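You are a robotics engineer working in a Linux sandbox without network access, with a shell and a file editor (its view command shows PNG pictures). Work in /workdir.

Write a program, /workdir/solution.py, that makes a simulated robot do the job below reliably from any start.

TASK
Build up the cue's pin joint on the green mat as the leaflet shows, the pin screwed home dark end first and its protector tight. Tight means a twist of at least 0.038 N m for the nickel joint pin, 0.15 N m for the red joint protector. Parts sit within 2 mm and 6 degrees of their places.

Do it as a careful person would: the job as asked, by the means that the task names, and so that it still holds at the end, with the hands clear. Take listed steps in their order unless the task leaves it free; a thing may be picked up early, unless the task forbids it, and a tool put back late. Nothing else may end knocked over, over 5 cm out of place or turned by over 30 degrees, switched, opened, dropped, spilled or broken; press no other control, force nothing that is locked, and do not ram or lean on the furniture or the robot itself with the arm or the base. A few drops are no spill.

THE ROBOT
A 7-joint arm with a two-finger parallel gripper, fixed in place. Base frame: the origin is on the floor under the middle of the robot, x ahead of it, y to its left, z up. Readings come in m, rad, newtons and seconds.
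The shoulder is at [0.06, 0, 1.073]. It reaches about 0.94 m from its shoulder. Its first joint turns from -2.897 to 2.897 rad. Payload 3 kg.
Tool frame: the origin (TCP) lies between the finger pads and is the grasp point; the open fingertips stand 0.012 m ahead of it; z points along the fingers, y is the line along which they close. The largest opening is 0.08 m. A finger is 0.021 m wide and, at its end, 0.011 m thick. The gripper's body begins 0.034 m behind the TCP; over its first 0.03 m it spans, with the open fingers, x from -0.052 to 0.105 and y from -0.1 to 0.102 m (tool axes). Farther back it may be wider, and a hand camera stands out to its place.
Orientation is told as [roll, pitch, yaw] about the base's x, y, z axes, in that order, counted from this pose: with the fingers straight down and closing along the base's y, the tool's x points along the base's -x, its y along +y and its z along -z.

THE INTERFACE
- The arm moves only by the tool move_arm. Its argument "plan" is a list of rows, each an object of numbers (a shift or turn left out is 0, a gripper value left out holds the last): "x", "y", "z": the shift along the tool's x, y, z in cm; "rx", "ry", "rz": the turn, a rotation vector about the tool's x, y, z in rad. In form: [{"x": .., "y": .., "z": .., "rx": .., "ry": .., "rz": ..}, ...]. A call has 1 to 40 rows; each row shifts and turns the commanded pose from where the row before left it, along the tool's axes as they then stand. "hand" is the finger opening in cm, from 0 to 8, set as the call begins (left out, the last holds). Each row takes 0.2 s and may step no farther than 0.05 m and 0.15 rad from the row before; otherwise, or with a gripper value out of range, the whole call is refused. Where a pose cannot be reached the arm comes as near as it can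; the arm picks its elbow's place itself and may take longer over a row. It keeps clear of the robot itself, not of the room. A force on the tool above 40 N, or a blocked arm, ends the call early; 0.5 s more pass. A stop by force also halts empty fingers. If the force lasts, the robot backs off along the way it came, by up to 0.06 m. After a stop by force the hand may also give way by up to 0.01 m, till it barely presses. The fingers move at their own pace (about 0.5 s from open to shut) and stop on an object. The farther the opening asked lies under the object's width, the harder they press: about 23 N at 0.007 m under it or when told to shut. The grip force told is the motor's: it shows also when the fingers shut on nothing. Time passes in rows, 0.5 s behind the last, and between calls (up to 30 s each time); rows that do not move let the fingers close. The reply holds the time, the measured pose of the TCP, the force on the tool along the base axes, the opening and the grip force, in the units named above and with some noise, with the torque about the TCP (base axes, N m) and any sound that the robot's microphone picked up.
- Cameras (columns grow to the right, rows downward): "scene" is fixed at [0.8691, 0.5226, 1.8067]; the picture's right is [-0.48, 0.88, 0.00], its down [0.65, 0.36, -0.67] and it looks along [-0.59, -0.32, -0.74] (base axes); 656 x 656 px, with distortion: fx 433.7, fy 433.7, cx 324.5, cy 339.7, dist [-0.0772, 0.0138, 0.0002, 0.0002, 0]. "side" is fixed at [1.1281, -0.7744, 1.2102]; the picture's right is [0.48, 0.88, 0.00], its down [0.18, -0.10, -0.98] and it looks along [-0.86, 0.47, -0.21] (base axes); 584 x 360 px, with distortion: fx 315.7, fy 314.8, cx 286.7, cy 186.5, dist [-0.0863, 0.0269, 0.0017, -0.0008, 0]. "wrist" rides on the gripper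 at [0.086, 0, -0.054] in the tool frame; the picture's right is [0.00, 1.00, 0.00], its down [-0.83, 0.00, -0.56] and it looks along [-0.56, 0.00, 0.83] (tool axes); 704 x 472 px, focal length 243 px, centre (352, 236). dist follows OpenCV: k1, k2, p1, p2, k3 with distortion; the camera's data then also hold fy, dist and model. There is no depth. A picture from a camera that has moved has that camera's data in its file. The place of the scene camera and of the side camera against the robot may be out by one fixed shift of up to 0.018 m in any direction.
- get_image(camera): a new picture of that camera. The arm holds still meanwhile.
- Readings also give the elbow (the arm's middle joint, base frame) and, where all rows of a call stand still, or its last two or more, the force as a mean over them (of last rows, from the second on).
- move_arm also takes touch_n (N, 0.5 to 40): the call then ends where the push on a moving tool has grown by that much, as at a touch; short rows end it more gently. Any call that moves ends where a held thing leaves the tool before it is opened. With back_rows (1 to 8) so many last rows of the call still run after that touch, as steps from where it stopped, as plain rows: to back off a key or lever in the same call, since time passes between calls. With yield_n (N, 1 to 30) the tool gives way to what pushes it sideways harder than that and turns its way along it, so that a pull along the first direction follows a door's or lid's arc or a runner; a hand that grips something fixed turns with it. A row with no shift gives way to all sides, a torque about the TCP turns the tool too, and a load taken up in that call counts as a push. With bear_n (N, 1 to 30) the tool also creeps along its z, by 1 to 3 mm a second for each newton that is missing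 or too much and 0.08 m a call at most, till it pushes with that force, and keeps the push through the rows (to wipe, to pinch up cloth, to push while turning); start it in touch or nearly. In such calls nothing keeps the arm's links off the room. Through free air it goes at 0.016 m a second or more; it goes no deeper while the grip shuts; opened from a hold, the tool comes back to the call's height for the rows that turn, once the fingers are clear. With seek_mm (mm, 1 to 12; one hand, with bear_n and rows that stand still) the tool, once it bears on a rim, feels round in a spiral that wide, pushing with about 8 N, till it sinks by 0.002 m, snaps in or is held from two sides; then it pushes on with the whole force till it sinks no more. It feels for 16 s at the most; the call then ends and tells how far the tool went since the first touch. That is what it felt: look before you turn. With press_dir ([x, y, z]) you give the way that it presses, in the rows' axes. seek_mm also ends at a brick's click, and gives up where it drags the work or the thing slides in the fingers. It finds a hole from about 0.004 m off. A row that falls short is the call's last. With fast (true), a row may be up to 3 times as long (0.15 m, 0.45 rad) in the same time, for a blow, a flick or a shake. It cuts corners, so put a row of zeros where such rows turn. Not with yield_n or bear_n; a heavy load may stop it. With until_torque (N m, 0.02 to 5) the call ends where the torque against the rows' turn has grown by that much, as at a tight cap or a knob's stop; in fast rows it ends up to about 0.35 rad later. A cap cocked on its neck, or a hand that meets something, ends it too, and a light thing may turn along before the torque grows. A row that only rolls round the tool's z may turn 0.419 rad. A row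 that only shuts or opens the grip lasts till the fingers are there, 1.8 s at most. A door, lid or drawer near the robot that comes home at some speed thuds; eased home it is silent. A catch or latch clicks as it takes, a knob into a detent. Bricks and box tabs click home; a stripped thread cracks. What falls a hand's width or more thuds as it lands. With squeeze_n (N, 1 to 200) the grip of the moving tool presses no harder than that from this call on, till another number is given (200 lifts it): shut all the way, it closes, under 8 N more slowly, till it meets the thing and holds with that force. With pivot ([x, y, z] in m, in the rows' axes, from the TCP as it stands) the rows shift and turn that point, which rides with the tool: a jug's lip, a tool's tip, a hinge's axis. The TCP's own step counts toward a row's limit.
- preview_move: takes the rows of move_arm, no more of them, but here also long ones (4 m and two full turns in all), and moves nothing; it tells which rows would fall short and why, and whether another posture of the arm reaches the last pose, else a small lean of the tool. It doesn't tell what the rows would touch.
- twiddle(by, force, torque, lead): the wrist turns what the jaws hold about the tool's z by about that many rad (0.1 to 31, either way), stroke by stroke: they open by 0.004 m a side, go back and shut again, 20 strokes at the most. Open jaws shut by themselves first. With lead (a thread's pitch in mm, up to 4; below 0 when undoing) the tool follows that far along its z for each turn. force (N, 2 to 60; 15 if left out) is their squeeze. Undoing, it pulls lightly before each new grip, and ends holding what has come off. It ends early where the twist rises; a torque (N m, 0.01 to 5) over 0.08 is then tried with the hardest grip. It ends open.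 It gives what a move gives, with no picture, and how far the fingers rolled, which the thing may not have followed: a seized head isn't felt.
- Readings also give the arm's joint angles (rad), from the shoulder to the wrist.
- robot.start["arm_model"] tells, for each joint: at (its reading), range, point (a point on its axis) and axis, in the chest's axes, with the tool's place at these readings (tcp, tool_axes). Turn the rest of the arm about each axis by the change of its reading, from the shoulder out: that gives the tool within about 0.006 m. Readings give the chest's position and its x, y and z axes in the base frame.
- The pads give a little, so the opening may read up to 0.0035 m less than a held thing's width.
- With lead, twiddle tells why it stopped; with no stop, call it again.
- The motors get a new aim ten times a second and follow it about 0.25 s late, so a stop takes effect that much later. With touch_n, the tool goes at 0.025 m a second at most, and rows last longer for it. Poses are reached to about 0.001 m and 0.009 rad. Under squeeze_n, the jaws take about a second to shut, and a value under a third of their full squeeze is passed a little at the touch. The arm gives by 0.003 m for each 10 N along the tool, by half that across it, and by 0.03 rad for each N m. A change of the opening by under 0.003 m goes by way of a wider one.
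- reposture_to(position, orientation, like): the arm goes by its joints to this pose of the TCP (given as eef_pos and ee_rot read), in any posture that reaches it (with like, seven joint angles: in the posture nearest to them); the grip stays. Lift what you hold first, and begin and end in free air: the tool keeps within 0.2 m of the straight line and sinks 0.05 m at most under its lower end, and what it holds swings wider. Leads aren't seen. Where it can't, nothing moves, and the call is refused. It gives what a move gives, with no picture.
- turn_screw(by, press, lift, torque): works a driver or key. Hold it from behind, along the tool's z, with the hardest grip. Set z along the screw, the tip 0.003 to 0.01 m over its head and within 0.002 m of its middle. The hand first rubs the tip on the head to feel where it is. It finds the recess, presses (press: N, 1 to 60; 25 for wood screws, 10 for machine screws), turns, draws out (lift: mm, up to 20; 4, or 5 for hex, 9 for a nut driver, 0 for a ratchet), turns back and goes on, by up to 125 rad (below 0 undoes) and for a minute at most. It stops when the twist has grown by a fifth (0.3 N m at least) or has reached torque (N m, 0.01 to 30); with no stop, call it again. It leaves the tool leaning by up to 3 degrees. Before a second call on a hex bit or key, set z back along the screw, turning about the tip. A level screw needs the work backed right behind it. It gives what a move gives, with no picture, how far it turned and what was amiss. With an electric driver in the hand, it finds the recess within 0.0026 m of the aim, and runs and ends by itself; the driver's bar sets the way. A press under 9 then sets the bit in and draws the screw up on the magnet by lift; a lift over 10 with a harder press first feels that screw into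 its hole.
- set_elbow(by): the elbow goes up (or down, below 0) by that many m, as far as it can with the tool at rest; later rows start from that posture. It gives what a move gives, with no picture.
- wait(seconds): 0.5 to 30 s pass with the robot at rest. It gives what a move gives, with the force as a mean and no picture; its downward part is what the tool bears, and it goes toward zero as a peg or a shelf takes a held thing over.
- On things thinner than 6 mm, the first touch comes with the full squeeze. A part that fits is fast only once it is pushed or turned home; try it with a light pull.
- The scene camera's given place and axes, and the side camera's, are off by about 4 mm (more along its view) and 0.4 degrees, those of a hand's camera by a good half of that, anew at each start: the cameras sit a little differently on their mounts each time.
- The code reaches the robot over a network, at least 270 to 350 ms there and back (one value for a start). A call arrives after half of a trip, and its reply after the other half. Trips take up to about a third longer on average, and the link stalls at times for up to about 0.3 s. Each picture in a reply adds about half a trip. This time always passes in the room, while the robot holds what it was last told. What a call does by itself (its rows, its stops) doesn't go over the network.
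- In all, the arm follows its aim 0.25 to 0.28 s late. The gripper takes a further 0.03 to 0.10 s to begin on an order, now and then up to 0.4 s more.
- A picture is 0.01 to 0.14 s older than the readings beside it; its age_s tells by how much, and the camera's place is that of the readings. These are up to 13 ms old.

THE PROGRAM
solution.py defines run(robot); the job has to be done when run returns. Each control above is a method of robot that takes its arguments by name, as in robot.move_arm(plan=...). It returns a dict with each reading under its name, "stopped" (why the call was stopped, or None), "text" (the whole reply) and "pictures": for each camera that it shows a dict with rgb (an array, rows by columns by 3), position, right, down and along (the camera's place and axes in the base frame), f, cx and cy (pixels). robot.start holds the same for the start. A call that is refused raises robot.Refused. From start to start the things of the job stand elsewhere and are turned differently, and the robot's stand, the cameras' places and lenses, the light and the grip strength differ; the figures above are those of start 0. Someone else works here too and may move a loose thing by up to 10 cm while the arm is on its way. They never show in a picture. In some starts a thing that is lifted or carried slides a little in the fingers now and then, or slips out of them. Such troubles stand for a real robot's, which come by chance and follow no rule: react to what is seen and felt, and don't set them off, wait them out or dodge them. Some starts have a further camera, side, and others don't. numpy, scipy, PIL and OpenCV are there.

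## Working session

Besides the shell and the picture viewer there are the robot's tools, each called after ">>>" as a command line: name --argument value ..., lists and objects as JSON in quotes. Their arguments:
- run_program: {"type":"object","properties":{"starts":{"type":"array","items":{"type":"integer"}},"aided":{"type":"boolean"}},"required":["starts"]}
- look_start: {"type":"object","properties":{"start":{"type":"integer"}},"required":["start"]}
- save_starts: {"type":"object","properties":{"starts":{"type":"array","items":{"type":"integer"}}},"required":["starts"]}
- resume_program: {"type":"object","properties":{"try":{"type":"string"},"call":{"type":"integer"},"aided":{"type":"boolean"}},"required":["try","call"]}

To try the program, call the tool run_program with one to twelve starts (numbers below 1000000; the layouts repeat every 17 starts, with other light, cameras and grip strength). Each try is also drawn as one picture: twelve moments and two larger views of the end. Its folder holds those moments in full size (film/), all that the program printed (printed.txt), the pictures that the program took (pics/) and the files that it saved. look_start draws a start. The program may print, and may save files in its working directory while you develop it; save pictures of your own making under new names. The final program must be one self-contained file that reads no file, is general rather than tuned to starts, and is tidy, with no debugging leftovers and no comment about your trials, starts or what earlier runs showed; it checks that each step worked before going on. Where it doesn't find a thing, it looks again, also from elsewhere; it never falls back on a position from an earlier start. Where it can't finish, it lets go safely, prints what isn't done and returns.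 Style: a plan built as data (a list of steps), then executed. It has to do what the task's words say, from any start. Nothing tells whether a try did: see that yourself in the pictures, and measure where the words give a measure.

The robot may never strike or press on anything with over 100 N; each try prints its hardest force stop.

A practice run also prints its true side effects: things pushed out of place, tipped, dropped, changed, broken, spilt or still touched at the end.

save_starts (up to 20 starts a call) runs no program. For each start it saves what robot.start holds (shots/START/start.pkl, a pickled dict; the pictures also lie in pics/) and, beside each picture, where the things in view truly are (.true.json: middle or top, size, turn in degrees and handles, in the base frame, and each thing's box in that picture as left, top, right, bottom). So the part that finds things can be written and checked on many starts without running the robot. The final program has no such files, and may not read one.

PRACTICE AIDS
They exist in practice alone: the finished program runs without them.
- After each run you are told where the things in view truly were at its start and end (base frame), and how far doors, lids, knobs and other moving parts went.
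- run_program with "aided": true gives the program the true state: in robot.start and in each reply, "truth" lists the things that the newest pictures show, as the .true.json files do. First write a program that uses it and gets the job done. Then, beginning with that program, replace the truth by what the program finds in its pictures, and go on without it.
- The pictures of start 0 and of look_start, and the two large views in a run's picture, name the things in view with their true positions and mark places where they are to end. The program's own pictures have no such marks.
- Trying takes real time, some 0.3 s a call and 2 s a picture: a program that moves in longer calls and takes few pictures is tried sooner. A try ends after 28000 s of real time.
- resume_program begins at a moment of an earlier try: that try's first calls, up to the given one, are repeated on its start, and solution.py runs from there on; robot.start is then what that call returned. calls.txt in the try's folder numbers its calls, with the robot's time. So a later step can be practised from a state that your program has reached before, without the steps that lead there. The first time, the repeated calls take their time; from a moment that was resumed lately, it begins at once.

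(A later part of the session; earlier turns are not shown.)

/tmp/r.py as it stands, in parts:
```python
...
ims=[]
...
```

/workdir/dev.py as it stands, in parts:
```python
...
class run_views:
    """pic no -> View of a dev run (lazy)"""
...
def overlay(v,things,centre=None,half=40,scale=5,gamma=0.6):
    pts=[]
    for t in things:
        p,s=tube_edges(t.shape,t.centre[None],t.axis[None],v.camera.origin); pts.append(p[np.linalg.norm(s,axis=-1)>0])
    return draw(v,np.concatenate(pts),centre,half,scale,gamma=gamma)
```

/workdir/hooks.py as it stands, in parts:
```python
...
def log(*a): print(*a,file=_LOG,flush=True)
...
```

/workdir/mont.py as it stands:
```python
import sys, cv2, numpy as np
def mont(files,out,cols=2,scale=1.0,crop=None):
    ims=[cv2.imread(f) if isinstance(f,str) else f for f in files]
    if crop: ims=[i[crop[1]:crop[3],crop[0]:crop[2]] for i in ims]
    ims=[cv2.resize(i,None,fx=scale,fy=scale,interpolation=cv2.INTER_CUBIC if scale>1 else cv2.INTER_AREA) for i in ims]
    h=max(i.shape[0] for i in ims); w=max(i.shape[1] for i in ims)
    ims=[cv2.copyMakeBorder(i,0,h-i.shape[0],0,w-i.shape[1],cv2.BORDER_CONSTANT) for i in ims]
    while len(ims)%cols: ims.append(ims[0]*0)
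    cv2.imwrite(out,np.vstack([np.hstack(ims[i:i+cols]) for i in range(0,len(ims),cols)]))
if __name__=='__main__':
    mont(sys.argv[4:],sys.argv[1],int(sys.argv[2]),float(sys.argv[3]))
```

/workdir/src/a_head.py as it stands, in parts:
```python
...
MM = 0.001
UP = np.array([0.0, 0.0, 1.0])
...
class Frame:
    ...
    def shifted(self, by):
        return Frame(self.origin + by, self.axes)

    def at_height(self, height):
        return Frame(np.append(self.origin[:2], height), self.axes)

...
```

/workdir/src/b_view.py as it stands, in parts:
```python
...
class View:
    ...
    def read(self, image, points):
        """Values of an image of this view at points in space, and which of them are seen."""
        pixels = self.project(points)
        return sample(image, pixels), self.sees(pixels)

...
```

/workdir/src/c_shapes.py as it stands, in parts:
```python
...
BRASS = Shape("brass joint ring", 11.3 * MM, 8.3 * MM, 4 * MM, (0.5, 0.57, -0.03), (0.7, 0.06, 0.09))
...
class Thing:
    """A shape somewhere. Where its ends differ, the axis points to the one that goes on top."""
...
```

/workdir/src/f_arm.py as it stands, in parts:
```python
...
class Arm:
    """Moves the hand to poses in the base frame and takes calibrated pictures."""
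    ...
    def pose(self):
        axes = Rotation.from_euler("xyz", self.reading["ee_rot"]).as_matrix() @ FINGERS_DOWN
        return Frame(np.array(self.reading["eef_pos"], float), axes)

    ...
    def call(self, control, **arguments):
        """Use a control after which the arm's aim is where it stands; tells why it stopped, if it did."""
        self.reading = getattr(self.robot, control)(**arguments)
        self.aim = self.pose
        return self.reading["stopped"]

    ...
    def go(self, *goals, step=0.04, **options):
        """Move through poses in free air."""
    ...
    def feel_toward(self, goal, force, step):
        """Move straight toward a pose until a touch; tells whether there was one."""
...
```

```bash
cd /workdir && cat hooks.py dev.py build.py summ.py; cat /tmp/gr.py /tmp/all.sh
```

```text
# ======================= DEV LOGGING (not part of the final program) =======================
import time as _time, os as _os, pickle as _pickle
_LOG=open('log.txt','w'); _T={}; _J={}
np.set_printoptions(precision=1,suppress=True,linewidth=250)
def log(*a): print(*a,file=_LOG,flush=True)
_print=print
def print(*a,**k):
    _print(*a,**k)
    if 'file' not in k: _print('!!',*a,file=_LOG,flush=True)
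def _short(r):
    f=lambda v,k=1:' '.join('%.1f'%(x*k) for x in v)
    ex=[x[:150] for x in r['text'].split('\n') if not x.startswith(('joint','elbow','chest','stops so','time_s','eef_pos','ee_rot','ft_force','mean force','torque:','grip_width','grasp_force'))]
    ex=' | '.join(ex).replace('the force on the tool changed by as much as was asked','TOUCH').split('; the commanded')[0]
    return 't%.0f p %s r %s F %s M %.2f w %.1f g %.0f %s'%(r['time_s'],f(r['eef_pos'],1000),' '.join('%.2f'%x for x in r['ee_rot']),f(r.get('mean force',r['ft_force'])),r['torque'][2],r['grip_width']*1000,r['grasp_force'],ex)
class _Robot:
    def __init__(s,r): s.r=r; s.start=r.start; s.Refused=r.Refused; s.n=0; s.k=0
    def __getattr__(s,name):
        def f(**kw):
            s.n+=1; r=getattr(s.r,name)(**kw)
            for t in r.get('truth',[]) if name=='get_image' else []: _T[t['name']]=t
            if name=='preview_move':
                if 'would fall short' in r: log('    #%d preview short'%s.n,str(r['would fall short'])[:150])
            elif name=='get_image': s.k+=1
            else: log('    #%d'%s.n,name.replace('move_arm','mv%d'%len(kw.get('plan',[]))),*['%s=%.3g'%(k,v) for k,v in kw.items() if k not in('plan','press_dir')],_short(r))
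            return r
        return f
def _desc(t):
    s='%s %s tilt %.0f sc %.2f'%(t.shape.name.split()[0],t.centre*1000,np.degrees(tilt_of(t.axis)),t.score)
    if t.shape.name in _T: s+=' err %s ttilt %s'%((t.centre-_T[t.shape.name]['centre'])*1000,_T[t.shape.name].get('tilt'))
    return s
def _wrap(cls,name,after=None,before=None):
    f=getattr(cls,name) if cls else globals()[name]
    def g(*a,**k):
        if before: before(*a,**k)
        r=f(*a,**k)
        if after: after(r,*a,**k)
        return r
    setattr(cls,name,g) if cls else globals().__setitem__(name,g)
def _sv(r,j):
    log('SURVEY pic',j.arm.robot.k,'station',j.station.origin*1000,'cue',j.cue*1000,'board',j.station.to_local(j.bench.board.origin)*1000,'mount',j.arm.mount.origin*1000)
    for sh,c in j.candidates.items(): log('  ',_desc(c[0]) if c else sh.name+' NONE',['%.2f'%j.bench.rating(x) for x in c])
def _look(r,a):
    _J['n']=_J.get('n',0)+1; v,h=r
    with open('views.pkl','ab') as f: _pickle.dump((a.robot.k,a.robot.n,v.camera.origin,v.camera.axes,h.origin,h.axes,a.opening,getattr(_J['job'],'tone',None)),f)
_wrap(Job,'survey',_sv); _wrap(Arm,'look',_look); _wrap(Job,'__init__',lambda r,j,_:_J.__setitem__('job',j))
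_wrap(Bench,'settle',lambda r,b,views,t: len(views)<5 and log('  CLOSE pic',_J['job'].arm.robot.k,_desc(r),'rating %.2f'%b.rating(r)))
_wrap(None,'foot_darkness',lambda r,*a:log('  DARK %.2f'%r))
_wrap(None,'refit',lambda r,views,t,*a,**k: len(views)==1 and log('  ONE pic',_J['job'].arm.robot.k,_desc(r),'moved',(r.centre-t.centre)*1000))
_wrap(Room,'best',lambda g,R,gs,closed,*a:log('  POSE',g.pose.origin*1000,'yaw %.2f lean %.0f w %.0f low %d cost %.1f room %.1f'%(wrist_yaw(g.pose)-bearing_of(g.pose.origin),np.degrees(np.arcsin(-g.pose.axes[2,0])),g.opening*1000,g.low,g.cost*1000,R.clearance(g.pose,g.opening,closed)*1000)))
_held=lambda r,j,*a:log('  HELD',j.held.centre*1000,'pitch %.1f'%np.degrees(np.arctan2(-j.held.axis[0],-j.held.axis[2])))
_wrap(Job,'measure_held',_held); _wrap(Job,'pick',_held)
_wrap(Job,'offer',lambda r,j,yaw,o:log('  OFFER',j.held.shape.name.split()[0],o*1000,r,))
_wrap(Job,'sink',lambda r,j,f,rests,y:log('  SINK %s over rest %.1f'%(f,(j.foot_height()-rests)*1000)))
_wrap(Job,'sees_screw',lambda r,j,sh,h:log('  CHECK pic',j.arm.robot.k,r,'sc %.2f'%_J['last'].score,'over home %.1f'%((j.screw_height-FITS[sh].home)*1000)))
_wrap(None,'refit',lambda r,*a,**k:_J.__setitem__('last',r))
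_wrap(None,'tones',lambda r,*a:_J.__setitem__('tn',_J.get('tn',[0])[-1:]+[r]) if r.ndim==2 else 0)
_wrap(Job,'has_arrived',lambda r,j,sh:sh not in SCREWED and log('  ARRIVED pic',j.arm.robot.k,r,'%.2f'%np.linalg.norm(_J['tn'][0]-_J['tn'][1],axis=-1).mean()))
_wrap(Job,'learn_from_miss',lambda r,j:log('  MISS pic',j.arm.robot.k,((j.held.out_of(j.arm.aim).foot-j.cue)@turn(j.arm.aim.yaw*UP))[:2]*1000,'held',j.held.centre*1000))
_wrap(Arm,'touch_down',lambda r,a,p:log('  DOWN %.1f'%((a.aim.origin-p.origin)[2]*1000)))
def _truth(j):
    t=_T.get(j.held.shape.name)
    if t: log('  TRUE in hand',j.arm.pose.to_local(t['centre'])*1000,'tilt',t['tilt'],'centre',t['centre'])
_wrap(Job,'measure_held',lambda r,j,*a:_truth(j))
_wrap(None,'attempt',before=lambda rb,label,*a:log('STEP',label,'real %.0f cpu %.0f'%(_time.time()-_t0,_time.process_time())))
_run=run; _t0=_time.time()
def run(robot):
    try: _run(_Robot(robot))
    except Exception:
        import traceback; log(traceback.format_exc()); raise
    log('END real %.0f cpu %.0f'%(_time.time()-_t0,_time.process_time()))
import sys,glob,pickle,time; sys.path.insert(0,'/workdir')
for _f in sorted(glob.glob('/workdir/src/*.py')): exec(compile(open(_f).read(),_f,'exec'))
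np.set_printoptions(precision=2,suppress=True,linewidth=200)
from geo import data
from mont import mont
NAMES={'black':'black joint ring','purple':'purple stitch ring','brass':'brass joint ring','cream':'cream joint collar','red':'red joint protector','nickel':'nickel joint pin'}
def rot_of(rpy): return Rotation.from_euler('xyz',rpy).as_matrix()@FINGERS_DOWN
def draw(view,pts,centre=None,half=40,scale=5,colour=(0,0,255),gamma=0.8):
    px=view.project(pts); c=np.round(px.mean(0) if centre is None else view.project(centre)).astype(int)
    im=cv2.getRectSubPix((255*(np.clip(view.rgb,0,255)/255)**gamma).astype(np.uint8)[...,::-1].copy(),(2*half+1,2*half+1),(float(c[0]),float(c[1])))
    im=cv2.resize(im,None,fx=scale,fy=scale,interpolation=cv2.INTER_CUBIC)
    for p,ok in zip((px-c+half+0.5)*scale-0.5,view.sees(px)): cv2.circle(im,tuple(np.round(p*8).astype(int).tolist()),8,colour if ok else (255,0,255),-1,cv2.LINE_AA,3)
    return im
def views_of(s,dz=1.0,dx=0.0):
    d=data(s); o,ax,r=pickle.load(open('/workdir/mount.pkl','rb'))[s]; m=Frame(o,ax)
    true=Frame(o+r[:3]*MM+[dx*MM,0,dz*MM],turn(r[3]*MM*ax[:,2])@ax); V={}
    for k,p in d['pics'].items():
        v=View(p); a=v.camera.compose(m.inverse()); b=Frame(p['eef_pos'],rot_of(p['ee_rot']))
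        t=Frame((a.origin+b.origin)/2,a.axes); v.camera=t.compose(true); v.tool=t; v.clear[296:,:300]=0; v.clear[296:,400:]=0; v.clear[440:]=0; V[k]=v
    Y=d['Y']-np.pi/2; c=np.array(d['truth']['blue chalk box']['centre']); c[2]=0.74
    d['stub']=level_frame(c+turn(Y*UP)@[0.25,0.125,0],Y)
    return d,V
class run_views:
    """pic no -> View of a dev run (lazy)"""
    def __init__(s,run):
        import os
        s.fs=[f for f in sorted(glob.glob(run+'/pics/*_wrist.png'),key=lambda f:int(os.path.basename(f).split('_')[0])) if not os.path.basename(f).startswith('000')]
        s.d={}; f=open(run+'/views.pkl','rb')
        while True:
            try: r=pickle.load(f)
            except EOFError: break
            s.d[r[0]]=r
    def __getitem__(s,k):
        import json
        k,n,co,ca,ho,ha,w,tone=s.d[k]; fs=s.fs
        j=json.load(open(fs[k-1][:-3]+'json')); p=dict(rgb=cv2.imread(fs[k-1])[...,::-1],f=j['f'],cx=j['cx'],cy=j['cy'])
        v=View(p,Frame(co,ca)); h=Frame(ho,ha); v.file=fs[k-1]; v.raw=p['rgb']; v.hand=h; v.w=w
        for corners in box_corners(hand_boxes(w,w)[:7]): v.hide(h.to_world(corners))
        if tone is not None: v.balance(tone)
        return v
def overlay(v,things,centre=None,half=40,scale=5,gamma=0.6):
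    pts=[]
    for t in things:
        p,s=tube_edges(t.shape,t.centre[None],t.axis[None],v.camera.origin); pts.append(p[np.linalg.norm(s,axis=-1)>0])
    return draw(v,np.concatenate(pts),centre,half,scale,gamma=gamma)
import glob,sys
t=''.join(open(f).read().rstrip('\n')+'\n\n\n' for f in sorted(glob.glob('/workdir/src/*.py'))).rstrip('\n')+'\n'
if 'final' not in sys.argv:
    t+=open('/workdir/hooks.py').read()
    for f in sys.argv[1:]: t+=open(f).read()
open('/workdir/solution.py','w').write(t); compile(t,'s','exec'); print(t.count('\n'),'lines')
import sys,re,glob
import numpy as np
for run in sorted(glob.glob('runs/%s_start*'%sys.argv[1]),key=lambda r:int(r.split('start')[1])):
    if sys.argv[2:] and run.split('start')[1] not in sys.argv[2:]: continue
    out=run[5:]+':'; vec=lambda l,k=0:np.array(re.findall(r'\[(.*?)\]',l)[k].split(),float)
    for l in open(run+'/log.txt'):
        w=l.split()
        if not w: continue
        if w[0]=='STEP' and w[1]=='put': out+='\n  '+(w[4] if w[4]!='pin,' else 'pin')[:5]; n=0; first=True
        elif w[0]=='STEP' and w[1] in('screw','tighten'): out+=' '+w[1][:3]
        elif w[0]=='CLOSE': out+=' sc%s'%l.split('rating')[1].strip()+(' tilt%s/%s'%(l.split('tilt ')[1].split()[0],l.split('ttilt ')[1].split()[0] if 'ttilt' in l else '') if ' tilt 0 ' not in l else '')+(' e%.1f'%np.linalg.norm(vec(l,1)) if 'err' in l else '')
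        elif w[0]=='POSE' and first: first=False; m=re.search(r'lean (\S+).*room (\S+)',l); out+=(' lean%s'%m[1] if abs(float(m[1]))>1 else '')+(' room%s'%m[2] if float(m[2])<4 else '')
        elif w[0]=='DOWN': out+=' dn'+w[1]
        elif w[0]=='DARK': out+=' dark'+w[1]
        elif w[0]=='HELD': held=vec(l)
        elif w[0]=='TRUE': out+=' h(%.1f %.1f)'%tuple((held-vec(l))[::2])
        elif w[0]=='MISS': out+=' m(%.1f %.1f)'%tuple(vec(l))
        elif w[0]=='SINK' and float(w[-1])<12: out+=' s%s:%s'%(w[1],w[-1])
        elif w[0]=='ARRIVED': out+=' A%s%s'%(w[3][0],w[4])
        elif w[0]=='CHECK': out+=' C%s/%s'%(w[5],w[-1])
        elif w[0]=='!!': out+=' !!'+l.split(': ',1)[-1].strip()[:70] if 'built' not in l else ' DONE'
        elif w[0]=='END': out+=' '+l.strip()[4:]
        elif w[0]=='Traceback' or 'Error' in w[0]: out+=' '+l.strip()
        elif w[0][0]=='#' and ('40 N' in l or 'blocked' in l or 'sound' in l or 'heard' in l): out+=' <<%s %s>>'%(w[0],l.split(' g ')[1].strip()[3:60])
    print(out)
exec(open('/workdir/dev.py').read())
ST=pickle.load(open('stations.pkl','rb'))
SH=dict(black=BLACK,purple=PURPLE,brass=BRASS,cream=COLLAR,nickel=PIN,red=PROTECTOR)
F={**pickle.load(open('/tmp/found0.pkl','rb')),**pickle.load(open('/tmp/found9.pkl','rb'))}
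for s in map(int,sys.argv[1:]):
    o,yw,bo,by,tone=ST[s]; B=Bench(level_frame(o,yw),level_frame(bo,by)); t0=time.time()
    for k,sh in SH.items(): B.parts[sh]=Thing(sh,*F[s,k])
    if s==4: B.parts[BRASS]=Thing(BRASS,B.station.to_world([.006,-.085,.012]),UP)
    if s==0: B.parts[PROTECTOR].axis*=np.sign(-B.parts[PROTECTOR].axis[1])
    cue=[Thing(SHAFT,o+UP*.04,UP),Thing(TENON,o+UP*.067,UP)]; line=''
    for k,sh in SH.items():
        t=B.parts.pop(sh); R=Room(B,B.others(sh)+cue,t.centre)
        try: g=R.best(grasps_for(t,B),2*sh.radius-2*MM,lambda p:True)
        except Trouble: line+=' | %s NONE'%k; continue
        h=t.within(g.pose)
        if sh not in SCREWED: cue.append(Thing(sh,o+UP*(FITS[sh].home+sh.length/2),UP))
        if R.clearance(g.pose,g.opening,2*sh.radius-2*MM)<3*MM or g.cost>4*MM or abs(h.axis[0])>.01: line+=' | %s c%.1f y%.1f l%.0f w%.0f x%.0f z%.0f'%(k[:3],R.clearance(g.pose,g.opening,2*sh.radius-2*MM)*1000,wrist_yaw(g.pose)-yw-np.pi/2,np.degrees(np.arcsin(-g.pose.axes[2,0])),g.opening*1000,h.centre[0]*1000,h.centre[2]*1000)+' p%.0f'%np.degrees(np.arcsin(-h.axis[0]))
    print(s,line,'%.0fs'%(time.time()-t0),flush=True)
export OMP_NUM_THREADS=1 OPENBLAS_NUM_THREADS=1; cd /workdir; python $1 0 1 2 3 4 5 6 7 8 > /tmp/o1 2>&1 & python $1 9 10 11 12 13 14 15 16 > /tmp/o2 2>&1; wait; cat /tmp/o1 /tmp/o2
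```

```bash
cd /workdir && python summ.py 024; grep -n -B3 -A3 "40 N" runs/024_start*/log.txt | cut -c1-260 | head -60
```

```text
024_start0:
  black sc0.80 e0.4 dn0.0 h(0.1 1.7) m(0.4 -0.0) s2:0.3 AT0.92
  purpl sc0.75 e0.3 dn0.9 h(0.8 1.2) s2:0.3 AT0.64
  brass sc0.81 e0.3 <<#99 topped in row 5: the force on the tool passed its limit a>> dn-0.9 h(-1.4 0.9) m(-1.2 0.1) m(-0.8 0.3) m(0.8 -0.2) s2:1.2 AT0.35
  cream sc0.74 tilt31/31 e0.8 lean-22 dn-0.3 h(-0.1 -0.3) m(4.8 -0.3) m(-0.1 -0.3) m(-0.2 -0.2) m(-0.4 -0.2) s2:0.7 AT0.82
  pin sc0.55 e1.1 h(0.1 1.2) m(-0.5 -0.7) s2:0.4 C0.51/9.5 scr C0.53/-2.6 tig C0.53/-0.4
  prote sc0.18 tilt90/90 e29.4 sc0.19 tilt90/90 e32.8 !!the red joint protector is not to be seen
  prote sc0.74 tilt90/90 e0.3 darknan lean-27 dn-0.3 <<#281 heard: thud, thud | stopped in row 17: the held thing lef>> !!a move was stopped (stopped in row 17: the held thing left the tool; t <<#282 eard: thud>>
  prote C0.15/3.1 sc0.36 tilt90/90 e840.9 sc0.38 tilt90/90 e839.7 !!the red joint protector is not to be seen
  prote C0.17/1.7 sc0.31 tilt90/90 e840.9 sc0.35 tilt90/90 e840.6 !!the red joint protector is not to be seen
  prote C0.17/0.8 sc0.33 tilt90/90 e840.8 sc0.34 tilt90/90 e840.9 !!the red joint protector is not to be seen !!put on the protector; screw the protector home; tighten the protector; real 913 cpu 70
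024_start1:
  black sc0.62 e0.6 room0.0 dn-1.3 h(-1.6 0.7) m(-1.5 -0.2) s2:0.4 AT0.96
  purpl sc0.71 e1.0 dn-0.8 h(0.0 -0.9) m(-2.4 -0.0) s2:1.7 AT0.50
  brass sc0.60 tilt31/28 e2.6 lean-26 dn0.1 h(0.9 -1.1) m(-2.2 1.0) m(-0.5 0.8) m(1.4 0.1) m(-3.0 0.3) m(2.6 0.4) h(2.1 -1.7) m(-4.6 0.7) m(0.3 -0.3) m(1.3 -0.2) m(-1.0 1.3) m(1.7 -0.6) h(2.6 -0.1) m(-2.2 0.3) m(-3.5 0.4) m(2.7 0.5) m(-8.1 0.3) m(8.5 0.7) !!the brass joint ring does not go on
  brass AF0.18 sc0.58 tilt29/30 e0.9 lean-24 dn-0.6 h(0.7 -1.1) s2:-0.4 AT0.34
  cream sc0.70 e1.0 lean-9 dn0.2 h(-0.8 -0.3) m(-1.2 0.6) s2:0.6 AT0.61
  pin sc0.51 e1.3 h(-0.1 2.4) m(-2.5 0.2) m(-0.0 0.2) m(-0.8 0.2) s2:1.5 C0.45/9.1 scr C0.46/-0.5 tig C0.46/0.6
  prote sc0.69 e0.9 !!a move was stopped (stopped in row 11: the held thing left the tool; t
  prote C0.18/3.1 sc0.70 e1.0 h(-1.3 -1.0) s2:-0.5 C0.69/7.3 scr C0.72/-2.4 tig C0.69/-2.0 DONE real 1197 cpu 76
024_start3:
  black sc0.63 tilt27/27 e1.0 lean-21 dn0.7 h(-3.6 1.7) m(-0.8 -0.1) s2:2.4 s2:2.3 s4:2.3 s8:2.3 AT0.88
  purpl sc0.71 e1.1 dn0.2 h(-1.7 0.9) s2:0.3 AT0.52
  brass sc0.80 e1.8 room3.0 <<#103 topped in row 4: the force on the tool passed its limit a>> dn1.0 h(0.6 -0.3) m(-0.9 0.5) m(-0.5 0.4) m(2.5 0.4) s2:3.4 s2:1.7 AT0.28
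  cream sc0.72 tilt2/0 e0.5 dn2.4 h(-1.2 1.1) s2:0.2 AT0.78
  pin sc0.50 e2.1 h(-2.5 3.6) s2:0.8 C0.42/8.7 scr C0.44/-0.8 tig C0.45/-0.9
  prote sc0.71 e1.0 h(-2.7 2.9) s2:-1.7 C0.70/8.5 scr C0.73/-2.6 tig C0.73/-2.4 DONE real 799 cpu 41
024_start4:
  black sc0.71 e1.6 dn2.1 h(-1.8 0.4) s2:2.2 s2:2.2 s4:2.2 s8:2.1 AT0.76
  purpl sc0.58 tilt42/40 e0.5 lean-36 dn-0.6 h(-1.5 1.5) s2:1.3 AT0.54
  brass sc0.39 e185.5 sc0.08 tilt67/0 e103.4 sc0.46 e3.2 sc0.26 e229.3 !!the brass joint ring is not to be seen
  brass sc0.38 e185.4 sc0.50 e2.2 room0.8 dn1.9 h(0.8 -0.7) m(0.8 -0.6) m(-0.8 -0.1) m(-2.1 0.5) m(2.1 0.5) m(-2.4 -0.0) h(2.8 -1.9) m(3.9 -0.5) m(-1.8 0.0) m(1.4 0.5) s2:0.9 AT0.26
  cream sc0.67 tilt90/90 e1.2 !!the hand has no room there
  cream sc0.70 tilt90/90 e0.4 lean-35 room-0.1 !!the hand met something on its way down
  cream sc0.66 tilt90/90 e1.9 lean-36 room-0.0 !!the hand met something on its way down
  cream sc0.65 tilt90/90 e1.6 lean-36 room-0.5 !!the hand met something on its way down
  cream sc0.63 tilt90/90 e1.4 lean-36 room-0.4 !!the hand met something on its way down !!put on the cream collar; put in the pin, dark end first; screw the pin real 706 cpu 95
024_start8:
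  black sc0.70 tilt3/0 e1.5 !!the hand has no room there
  black sc0.72 tilt1/0 e2.3 !!the hand has no room there
  black sc0.73 e0.9 dn-1.0 h(-1.6 1.1) s2:-0.7 AT0.92
  purpl sc0.78 e0.6 dn0.4 h(-0.7 -0.4) m(1.6 1.7) s2:-1.1 AT0.61
  brass sc0.77 e0.6 dn0.6 h(1.3 0.5) s2:0.3 AT0.35
  cream sc0.86 e0.4 dn-0.1 h(-0.1 -0.8) m(-0.4 -0.1) m(-0.8 0.2) m(1.2 0.5) s2:0.3 AT0.71
  pin sc0.56 e0.8 h(1.6 -0.9) m(3.0 0.1) s2:0.4 C0.48/8.1 scr C0.51/-0.3 tig C0.49/-0.6
  prote sc0.77 e1.0 lean20 h(-1.6 0.2) s2:-0.4 C0.75/7.1 scr C0.76/-2.3 tig C0.75/-2.2 DONE real 869 cpu 74
024_start14:
  black sc0.82 e0.7 dn0.5 h(-1.0 1.3) s2:-1.0 AT0.93
  purpl sc0.74 e0.9 <<#65 topped in row 5: the force on the tool passed its limit a>> dn-0.2 h(-1.3 -0.1) m(-1.2 -0.5) s2:0.9 AT0.71
  brass sc0.65 tilt45/45 e1.2 lean-45 !!the hand did not get to its goal
  brass sc0.66 tilt43/45 e1.1 lean-43 !!the hand did not get to its goal
  brass sc0.57 tilt25/45 e0.8 !!the hand has no room there
  brass sc0.66 tilt44/45 e1.3 lean-44 !!the hand did not get to its goal
  brass sc0.63 tilt47/45 e0.9 !!the hand has no room there !!put on the brass joint ring; put on the cream collar; put in the pin,  real 469 cpu 86
runs/024_start0/log.txt-102-    #96 mv25 touch_n=3 t227 p 118.5 537.2 781.4 r -0.00 0.00 2.36 F -0.6 0.4 -0.1 M -0.02 w 36.8 g 0 
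runs/024_start0/log.txt-103-  ONE pic 26 brass [118.4 538.  742. ] tilt 0 sc 0.66 err [-0.6  0.  -0. ] ttilt 0 moved [-0.8  0.2 -0. ]
runs/024_start0/log.txt-104-    #98 mv8 touch_n=3 t230 p 120.1 538.3 755.0 r -0.00 0.00 2.36 F 0.2 -0.2 0.7 M 0.00 w 36.8 g 0 
runs/024_start0/log.txt:105:    #99 mv6 touch_n=1.5 t232 p 120.1 538.4 751.6 r 0.00 0.00 2.35 F 0.0 -0.6 0.1 M 0.01 w 36.8 g 0 stopped in row 5: the force on the tool passed its limit at 40 N (the readings are from after the stop)
runs/024_start0/log.txt-106-    #100 mv4 bear_n=1.5 t234 p 120.2 538.4 751.5 r 0.00 0.00 2.35 F 0.1 -0.5 1.8 M 0.04 w 36.7 g 1 
runs/024_start0/log.txt-107-    #101 mv6 t236 p 120.2 538.5 751.5 r -0.00 0.00 2.35 F 0.1 0.0 -0.2 M -0.01 w 36.7 g 0 
runs/024_start0/log.txt-108-  DOWN -0.9
--
runs/024_start14/log.txt-59-    #62 mv25 touch_n=3 t159 p 320.3 419.8 780.7 r 0.00 -0.00 1.31 F 0.7 -0.3 -0.4 M -0.01 w 36.8 g 0 
runs/024_start14/log.txt-60-  ONE pic 20 purple [319.8 419.  743.1] tilt 0 sc 0.67 err [-0.2  0.   0.1] ttilt 0 moved [ 0.4 -0.7  0. ]
runs/024_start14/log.txt-61-    #64 mv8 touch_n=3 t162 p 320.1 419.7 756.2 r 0.00 -0.00 1.31 F 0.8 -1.6 0.1 M 0.01 w 36.8 g 0 
runs/024_start14/log.txt:62:    #65 mv6 touch_n=1.5 t164 p 320.3 417.1 752.3 r 0.00 -0.00 1.31 F -1.0 0.1 -0.2 M 0.01 w 36.8 g 0 stopped in row 5: the force on the tool passed its limit at 40 N (the readings are from after the stop)
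runs/024_start14/log.txt-63-    #66 mv4 bear_n=1.5 t165 p 320.3 417.1 752.2 r 0.00 -0.00 1.31 F 0.0 -0.5 2.1 M -0.01 w 36.8 g 0 
runs/024_start14/log.txt-64-    #67 mv6 t167 p 320.3 417.0 752.3 r 0.00 -0.00 1.31 F 0.1 -0.2 0.0 M 0.01 w 37.0 g 0 
runs/024_start14/log.txt-65-  DOWN -0.2
--
runs/024_start3/log.txt-108-    #100 mv25 touch_n=3 t259 p 286.0 487.8 780.9 r 0.00 -0.00 0.92 F -0.7 0.0 0.2 M 0.02 w 37.2 g 0 
runs/024_start3/log.txt-109-  ONE pic 27 brass [288.6 490.6 741.1] tilt 0 sc 0.62 err [-0.4  0.6 -0.9] ttilt 0 moved [-0.8 -0.9  0. ]
runs/024_start3/log.txt-110-    #102 mv8 touch_n=3 t262 p 287.9 487.3 755.1 r 0.00 -0.00 0.92 F -0.3 -0.6 0.4 M -0.01 w 37.2 g 0 
runs/024_start3/log.txt:111:    #103 mv6 touch_n=1.5 t263 p 287.3 488.1 751.0 r 0.00 -0.00 0.92 F -0.4 -0.3 -0.7 M 0.00 w 37.2 g 0 stopped in row 4: the force on the tool passed its limit at 40 N (the readings are from after the stop)
runs/024_start3/log.txt-112-    #104 mv4 bear_n=1.5 t265 p 287.3 488.2 750.8 r 0.00 -0.00 0.92 F -0.1 -0.4 1.3 M 0.00 w 37.2 g 0 
runs/024_start3/log.txt-113-    #105 mv6 t267 p 287.3 487.3 752.5 r 0.00 -0.00 0.92 F -0.3 0.1 -0.2 M 0.00 w 37.2 g 0 
runs/024_start3/log.txt-114-  DOWN 1.0
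```

View /workdir/start0/pics/000_scene.png

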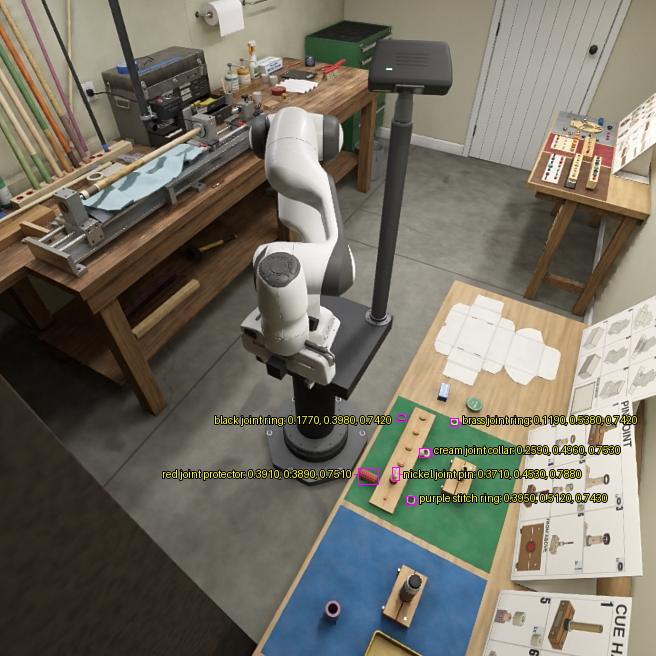

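```bash
cd /workdir && ls runs/024_start0 | head -20; cat runs/024_start0/printed.txt | tail -20; grep -h "DOWN" -B4 runs/024_start{1,8}/log.txt | grep "touch_n=1.5" | cut -c1-200; grep -n "left the tool" -B6 -A4 runs/024_start{0,1}/log.txt | cut -c1-230
```

```text
calls.txt
film
film.png
log.txt
pics
printed.txt
solution.py
views.pkl
put on the protector: the red joint protector is not to be seen
put on the protector: a move was stopped (stopped in row 17: the held thing left the tool; the commanded pose is now the measured one)
put on the protector: the red joint protector is not to be seen
put on the protector: the red joint protector is not to be seen
put on the protector: the red joint protector is not to be seen
Not done: put on the protector; screw the protector home; tighten the protector; take the hand away
    #38 mv6 touch_n=1.5 t110 p 569.2 462.6 751.4 r -0.00 0.00 1.18 F 0.0 0.1 0.5 M 0.00 w 36.3 g 0 stopped in row 5: TOUCH
    #74 mv6 touch_n=1.5 t188 p 282.4 502.2 751.8 r -0.00 0.00 1.18 F -1.0 0.4 -0.3 M -0.02 w 36.2 g 0 stopped in row 5: TOUCH
    #111 mv6 touch_n=1.5 t275 p 511.0 464.7 758.9 r 0.00 0.44 1.39 F 0.1 0.3 0.7 M 0.02 w 36.9 g 0 stopped in row 6: TOUCH
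    #235 mv6 touch_n=1.5 t540 p 512.0 463.2 758.6 r 0.00 0.41 1.47 F -0.4 0.5 0.7 M -0.01 w 36.3 g 0 stopped in row 6: TOUCH
    #68 mv6 touch_n=1.5 t205 p 513.3 475.9 751.9 r 0.00 0.00 1.57 F -0.3 -0.2 -0.5 M -0.02 w 29.0 g 0 stopped in row 5: TOUCH
    #97 mv6 touch_n=1.5 t269 p 283.8 486.9 752.3 r 0.00 0.00 1.44 F 0.7 -0.5 0.4 M 0.00 w 37.1 g 0 stopped in row 5: TOUCH
    #131 mv6 touch_n=1.5 t341 p 507.9 500.6 752.1 r 0.00 0.00 1.57 F 0.3 -0.6 -0.5 M 0.00 w 37.1 g 0 stopped in row 6: TOUCH
    #160 mv6 touch_n=1.5 t405 p 434.1 492.6 753.2 r 0.01 0.01 1.18 F -0.2 -0.2 0.1 M -0.01 w 36.9 g 0 stopped in row 5: TOUCH
runs/024_start0/log.txt-313-    #277 mv6 t734 p 417.4 377.1 755.5 r 0.00 0.47 2.47 F -0.1 -0.3 0.1 M 0.00 w 35.4 g 0 
runs/024_start0/log.txt-314-  DOWN -0.3
runs/024_start0/log.txt-315-    #278 mv3 hand=0 t735 p 417.4 377.1 755.6 r 0.00 0.47 2.47 F 0.2 -0.1 0.3 M 0.01 w 21.2 g 23 
runs/024_start0/log.txt-316-    #279 mv15 t739 p 418.5 378.2 914.3 r 0.00 0.47 2.47 F 0.6 -0.1 -0.6 M 0.04 w 21.2 g 24 
runs/024_start0/log.txt-317-  HELD [0.3 0.  5.7] pitch 63.0
runs/024_start0/log.txt-318-  POSE [290.3 598.5 860.1] yaw 0.37 lean 63 w 32 low 0 cost 0.0 room 5.0
runs/024_start0/log.txt:319:    #281 mv28 t744 p 348.1 451.0 963.4 r -0.00 -0.40 1.97 F -0.1 -0.1 0.7 M 0.02 w 0.0 g 18 heard: thud, thud | stopped in row 17: the held thing left the tool
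runs/024_start0/log.txt:320:!! put on the protector: a move was stopped (stopped in row 17: the held thing left the tool; the commanded pose is now the measured one)
runs/024_start0/log.txt-321-STEP let go real 722 cpu 47
runs/024_start0/log.txt-322-    #282 mv3 hand=3.58 t746 p 348.2 451.0 963.4 r -0.00 -0.40 1.97 F -0.2 -0.0 0.1 M 0.00 w 36.2 g 0 heard: thud
runs/024_start0/log.txt-323-    #283 mv2 t747 p 348.1 451.0 963.4 r -0.00 -0.40 1.97 F -0.1 0.0 0.1 M 0.00 w 36.2 g 0 
runs/024_start0/log.txt-324-STEP put on the protector real 724 cpu 47
--
runs/024_start1/log.txt-436-    #361 mv3 hand=3.58 t919 p 241.4 446.7 900.1 r 0.00 -0.00 2.34 F 0.1 0.3 0.1 M 0.02 w 36.1 g 0 
runs/024_start1/log.txt-437-    #362 mv13 t923 p 220.7 465.0 913.7 r 0.00 -0.00 1.57 F -0.6 0.0 0.0 M 0.02 w 36.1 g 0 
runs/024_start1/log.txt-438-    #363 mv31 touch_n=3 t930 p 219.6 466.5 797.2 r 0.00 -0.00 1.57 F 0.4 0.2 -0.1 M 0.03 w 36.1 g 0 
runs/024_start1/log.txt-439-  ONE pic 81 red [218.3 468.5 764.2] tilt 0 sc 0.64 err [0.3 2.5 0.2] ttilt 0 moved [-0.6  2.3 -0. ]
runs/024_start1/log.txt-440-    #365 mv9 touch_n=3 t933 p 218.4 467.2 765.7 r 0.00 -0.00 1.57 F 0.4 0.7 0.3 M -0.01 w 36.1 g 0 
runs/024_start1/log.txt-441-    #366 mv3 hand=0 t935 p 218.4 467.2 765.7 r 0.00 -0.00 1.57 F 0.0 -0.0 0.0 M 0.02 w 21.3 g 35 
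runs/024_start1/log.txt:442:    #367 mv14 t938 p 219.3 464.9 874.3 r 0.00 -0.00 1.57 F -0.5 -0.4 1.2 M 0.00 w 0.0 g 26 stopped in row 11: the held thing left the tool
runs/024_start1/log.txt:443:!! put on the protector: a move was stopped (stopped in row 11: the held thing left the tool; the commanded pose is now the measured one)
runs/024_start1/log.txt-444-STEP let go real 924 cpu 63
runs/024_start1/log.txt-445-    #368 mv3 hand=3.58 t940 p 219.4 465.0 873.8 r 0.00 -0.00 1.57 F -0.1 0.1 0.1 M -0.04 w 35.7 g 0 
runs/024_start1/log.txt-446-    #369 mv5 t941 p 218.0 466.7 914.8 r 0.00 -0.00 1.57 F -0.2 0.0 0.9 M -0.01 w 35.7 g 0 
runs/024_start1/log.txt-447-STEP put on the protector real 925 cpu 63
```

```bash
cd /workdir && sed -n 96,100p runs/024_start0/calls.txt | cut -c1-150; cat > exp3.py <<'EOF'


def _run(robot):
    arm = Arm(robot); top = arm.pose.at_height(0.7565)
    for rep in range(16):
        for step in (0.35, 0.6, 1.17):
            arm.go(top.shifted(15*MM*UP)); arm.feel_toward(top, 3, 4*MM)
            rows = [{"z": step/10}] * min(40, int(9/step))
            st = arm.call("move_arm", plan=rows, touch_n=1.5)
            log('EXP', step, '40 N' in (st or ''), '%.1f' % (arm.pose.origin[2]*1000), arm.reading['ft_force'])
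            arm.aim = top.at_height(arm.pose.origin[2])
EOF
python build.py exp3.py
```

```text
96 227.3 s move_arm
97 227.6 s get_image
98 230.4 s move_arm
99 232.0 s move_arm
100 233.7 s move_arm
1550 lines
```

>>> resume_program --try "024_start0" --call 98

```text
start 0: the program ran to its end; ended at 529 s after 144 calls; force stops 3, the hardest at 40 N; side effects: none; picture: runs/025_start0/film.png
truly, at the start (base frame, m): black joint ring middle [0.177, 0.398, 0.742], turned -114.0 degrees; purple stitch ring middle [0.395, 0.512, 0.743], turned 178.0 degrees; brass joint ring middle [0.119, 0.538, 0.742], turned 170.0 degrees; cream joint collar middle [0.259, 0.496, 0.753], turned 34.0 degrees; nickel joint pin middle [0.371, 0.453, 0.788], turned 0.0 degrees; red joint protector middle [0.391, 0.389, 0.751], turned -180.0 degrees
truly, at the end (base frame, m): purple stitch ring middle [0.29, 0.603, 0.799], turned 178.0 degrees; brass joint ring middle [0.119, 0.538, 0.742], turned 170.0 degrees; cream joint collar middle [0.259, 0.496, 0.753], turned 34.0 degrees; nickel joint pin middle [0.371, 0.453, 0.788], turned 0.0 degrees; red joint protector middle [0.391, 0.389, 0.751], turned -180.0 degrees; green tip tin middle [0.04, 0.573, 0.748], turned -6.0 degrees; blue chalk box middle [0.04, 0.478, 0.751], turned 8.0 degrees; white mailer right inner wall middle [-0.062, 0.5, 0.741], turned to 0.0 degrees (shut 90.0, open 0.0); joint parts board middle [0.29, 0.453, 0.755], turned 0.0 degrees; white mailer right wall top middle [-0.095, 0.5, 0.741], turned to 0.0 degrees (shut 90.0, open 0.0); white mailer right outer wall middle [-0.128, 0.5, 0.741], turned to -0.0 degrees (shut 90.0, open 0.0); white mailer right back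 ear middle [-0.138, 0.583, 0.741], turned to 0.0 degrees (shut 90.0, open 0.0); white mailer right front ear middle [-0.138, 0.417, 0.741], turned to -0.0 degrees (shut 90.0, open 0.0); white mailer right lid wing middle [-0.144, 0.669, 0.741], turned to 0.0 degrees (shut 90.0, open 0.0); pin joint leaflet middle [0.247, 0.857, 0.873], turned 7.0 degrees; white mailer middle [-0.245, 0.5, 0.741], turned 0.0 degrees
truly, parts that move: white mailer right inner wall turns from 90 (shut) to 0 (open) degrees: 0 at the start, 0 to 0 on the way, 0 at the end; white mailer right wall top turns from 90 (shut) to 0 (open) degrees: 0 at the start, 0 to 0 on the way, 0 at the end; white mailer right outer wall turns from 90 (shut) to 0 (open) degrees: -0 at the start, -0 to -0 on the way, -0 at the end; white mailer right front ear turns from 90 (shut) to 0 (open) degrees: -0 at the start, -0 to -0 on the way, -0 at the end; white mailer right back ear turns from 90 (shut) to 0 (open) degrees: 0 at the start, 0 to 0 on the way, 0 at the end; white mailer right lid wing turns from 90 (shut) to 0 (open) degrees: 0 at the start, 0 to 0 on the way, 0 at the end; white mailer front wall turns from 90 (shut) to 0 (open) degrees: 0 at the start, 0 to 0 on the way, 0 at the end
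```

```bash
cd /workdir && grep EXP runs/025_start0/log.txt | awk '{k=$2; n[k]++; if($3=="True")t[k]++; z[k]=z[k]" "$4 ($3=="True"?"!":"")} END{for(k in n)print k,n[k],t[k]+0,z[k]}'
```

```text
0.6 16 1  752.6 752.1 752.7 751.5 751.7 750.7 751.4 752.1 752.3! 751.4 751.9 751.8 752.0 752.6 751.9 752.2
0.35 16 0  752.5 752.0 751.6 752.7 751.6 752.9 751.8 751.1 752.2 752.3 751.9 751.7 752.7 752.3 751.5 751.3
1.17 16 2  751.2 751.4 752.6 750.4 753.0! 751.6 751.6 751.5 752.1 751.9 752.0 752.3 751.9 751.9! 752.1 752.5
```

```bash
cd /workdir && grep -n "CLOSE.*brass\|SURVEY\|^   brass" runs/024_start4/log.txt | cut -c1-200 | head -14; grep -n "red" runs/024_start0/log.txt | cut -c1-170 | head -6
cat > /tmp/b1.py <<'EOF'
exec(open('/workdir/dev.py').read())
import re
V=run_views('runs/024_start4'); ims=[]
for l in open('runs/024_start4/log.txt'):
    m=re.match(r'\s+CLOSE pic (\d+) brass \[(.*?)\] tilt (\d+)',l)
    if m and m[3]=='0':
        k=int(m[1]); t=Thing(BRASS,np.array(m[2].split(),float)*MM,UP)
        ims.append(np.vstack([overlay(V[j],[t],half=28,scale=4,gamma=1) for j in (k-1,k)]))
cv2.imwrite('v/b1.png',np.hstack(ims))
EOF
python /tmp/b1.py
```

```text
99:  CLOSE pic 25 brass [340.  393.4 740.5] tilt 0 sc 0.39 err [ 143.  -117.6  -11.5] ttilt 0 rating 0.39
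103:  CLOSE pic 28 brass [ 96.9 536.9 753.4] tilt 67 sc 0.34 err [-100.1   25.9    1.4] ttilt 0 rating 0.08
106:  CLOSE pic 30 brass [196.  513.6 750.5] tilt 0 sc 0.46 err [-1.   2.6 -1.5] ttilt 0 rating 0.46
109:  CLOSE pic 32 brass [380.3 648.3 740.5] tilt 0 sc 0.26 err [183.3 137.3 -11.5] ttilt 0 rating 0.26
120:SURVEY pic 37 station [190.  603.5 738.5] cue [190.3 603.4 739.1] board [ 58.1 -97.6  -0. ] mount [ 87.1  -2.6 -57.3]
123:   brass [339.8 393.3 740.5] tilt 0 sc 0.39 err [ 142.8 -117.7  -11.5] ttilt 0 ['0.39', '0.33', '0.31', '0.30']
127:  CLOSE pic 39 brass [339.8 393.3 740.5] tilt 0 sc 0.38 err [ 142.8 -117.7  -11.5] ttilt 0 rating 0.38
130:  CLOSE pic 41 brass [197.2 512.6 750.5] tilt 0 sc 0.50 err [ 0.2  1.6 -1.5] ttilt 0 rating 0.50
239:SURVEY pic 61 station [190.  603.5 738.5] cue [190.3 603.4 739.1] board [ 57.7 -97.7  -0. ] mount [ 87.1  -2.6 -57.3]
262:SURVEY pic 69 station [190.  603.5 738.5] cue [190.3 603.4 739.1] board [ 57.9 -97.7  -0. ] mount [ 87.1  -2.6 -57.3]
284:SURVEY pic 77 station [190.  603.5 738.5] cue [190.3 603.4 739.1] board [ 58.3 -97.9  -0. ] mount [ 87.1  -2.6 -57.3]
306:SURVEY pic 85 station [190.  603.5 738.5] cue [190.3 603.4 739.1] board [ 57.9 -97.8  -0. ] mount [ 87.1  -2.6 -57.3]
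282:  CLOSE pic 55 red [394.8 391.7 750.9] tilt 90 sc 0.18 err [-24.2  16.7  -0.1] ttilt 90 rating 0.18
286:  CLOSE pic 58 red [394.6 396.9 750.9] tilt 90 sc 0.19 err [-24.4  21.9  -0.1] ttilt 90 rating 0.19
287:!! put on the protector: the red joint protector is not to be seen
299:   red [420.7 375.5 750.9] tilt 90 sc 0.76 err [ 1.7  0.5 -0.1] ttilt 90 ['0.76', '0.76', '0.61', '0.39']
303:  CLOSE pic 66 red [419.1 375.3 750.9] tilt 90 sc 0.74 err [ 0.1  0.3 -0.1] ttilt 90 rating 0.74
309:  ONE pic 67 red [419.4 375.6 750.9] tilt 90 sc 0.75 err [ 0.4  0.6 -0.1] ttilt 90 moved [ 0.3  0.3 -0. ]
```

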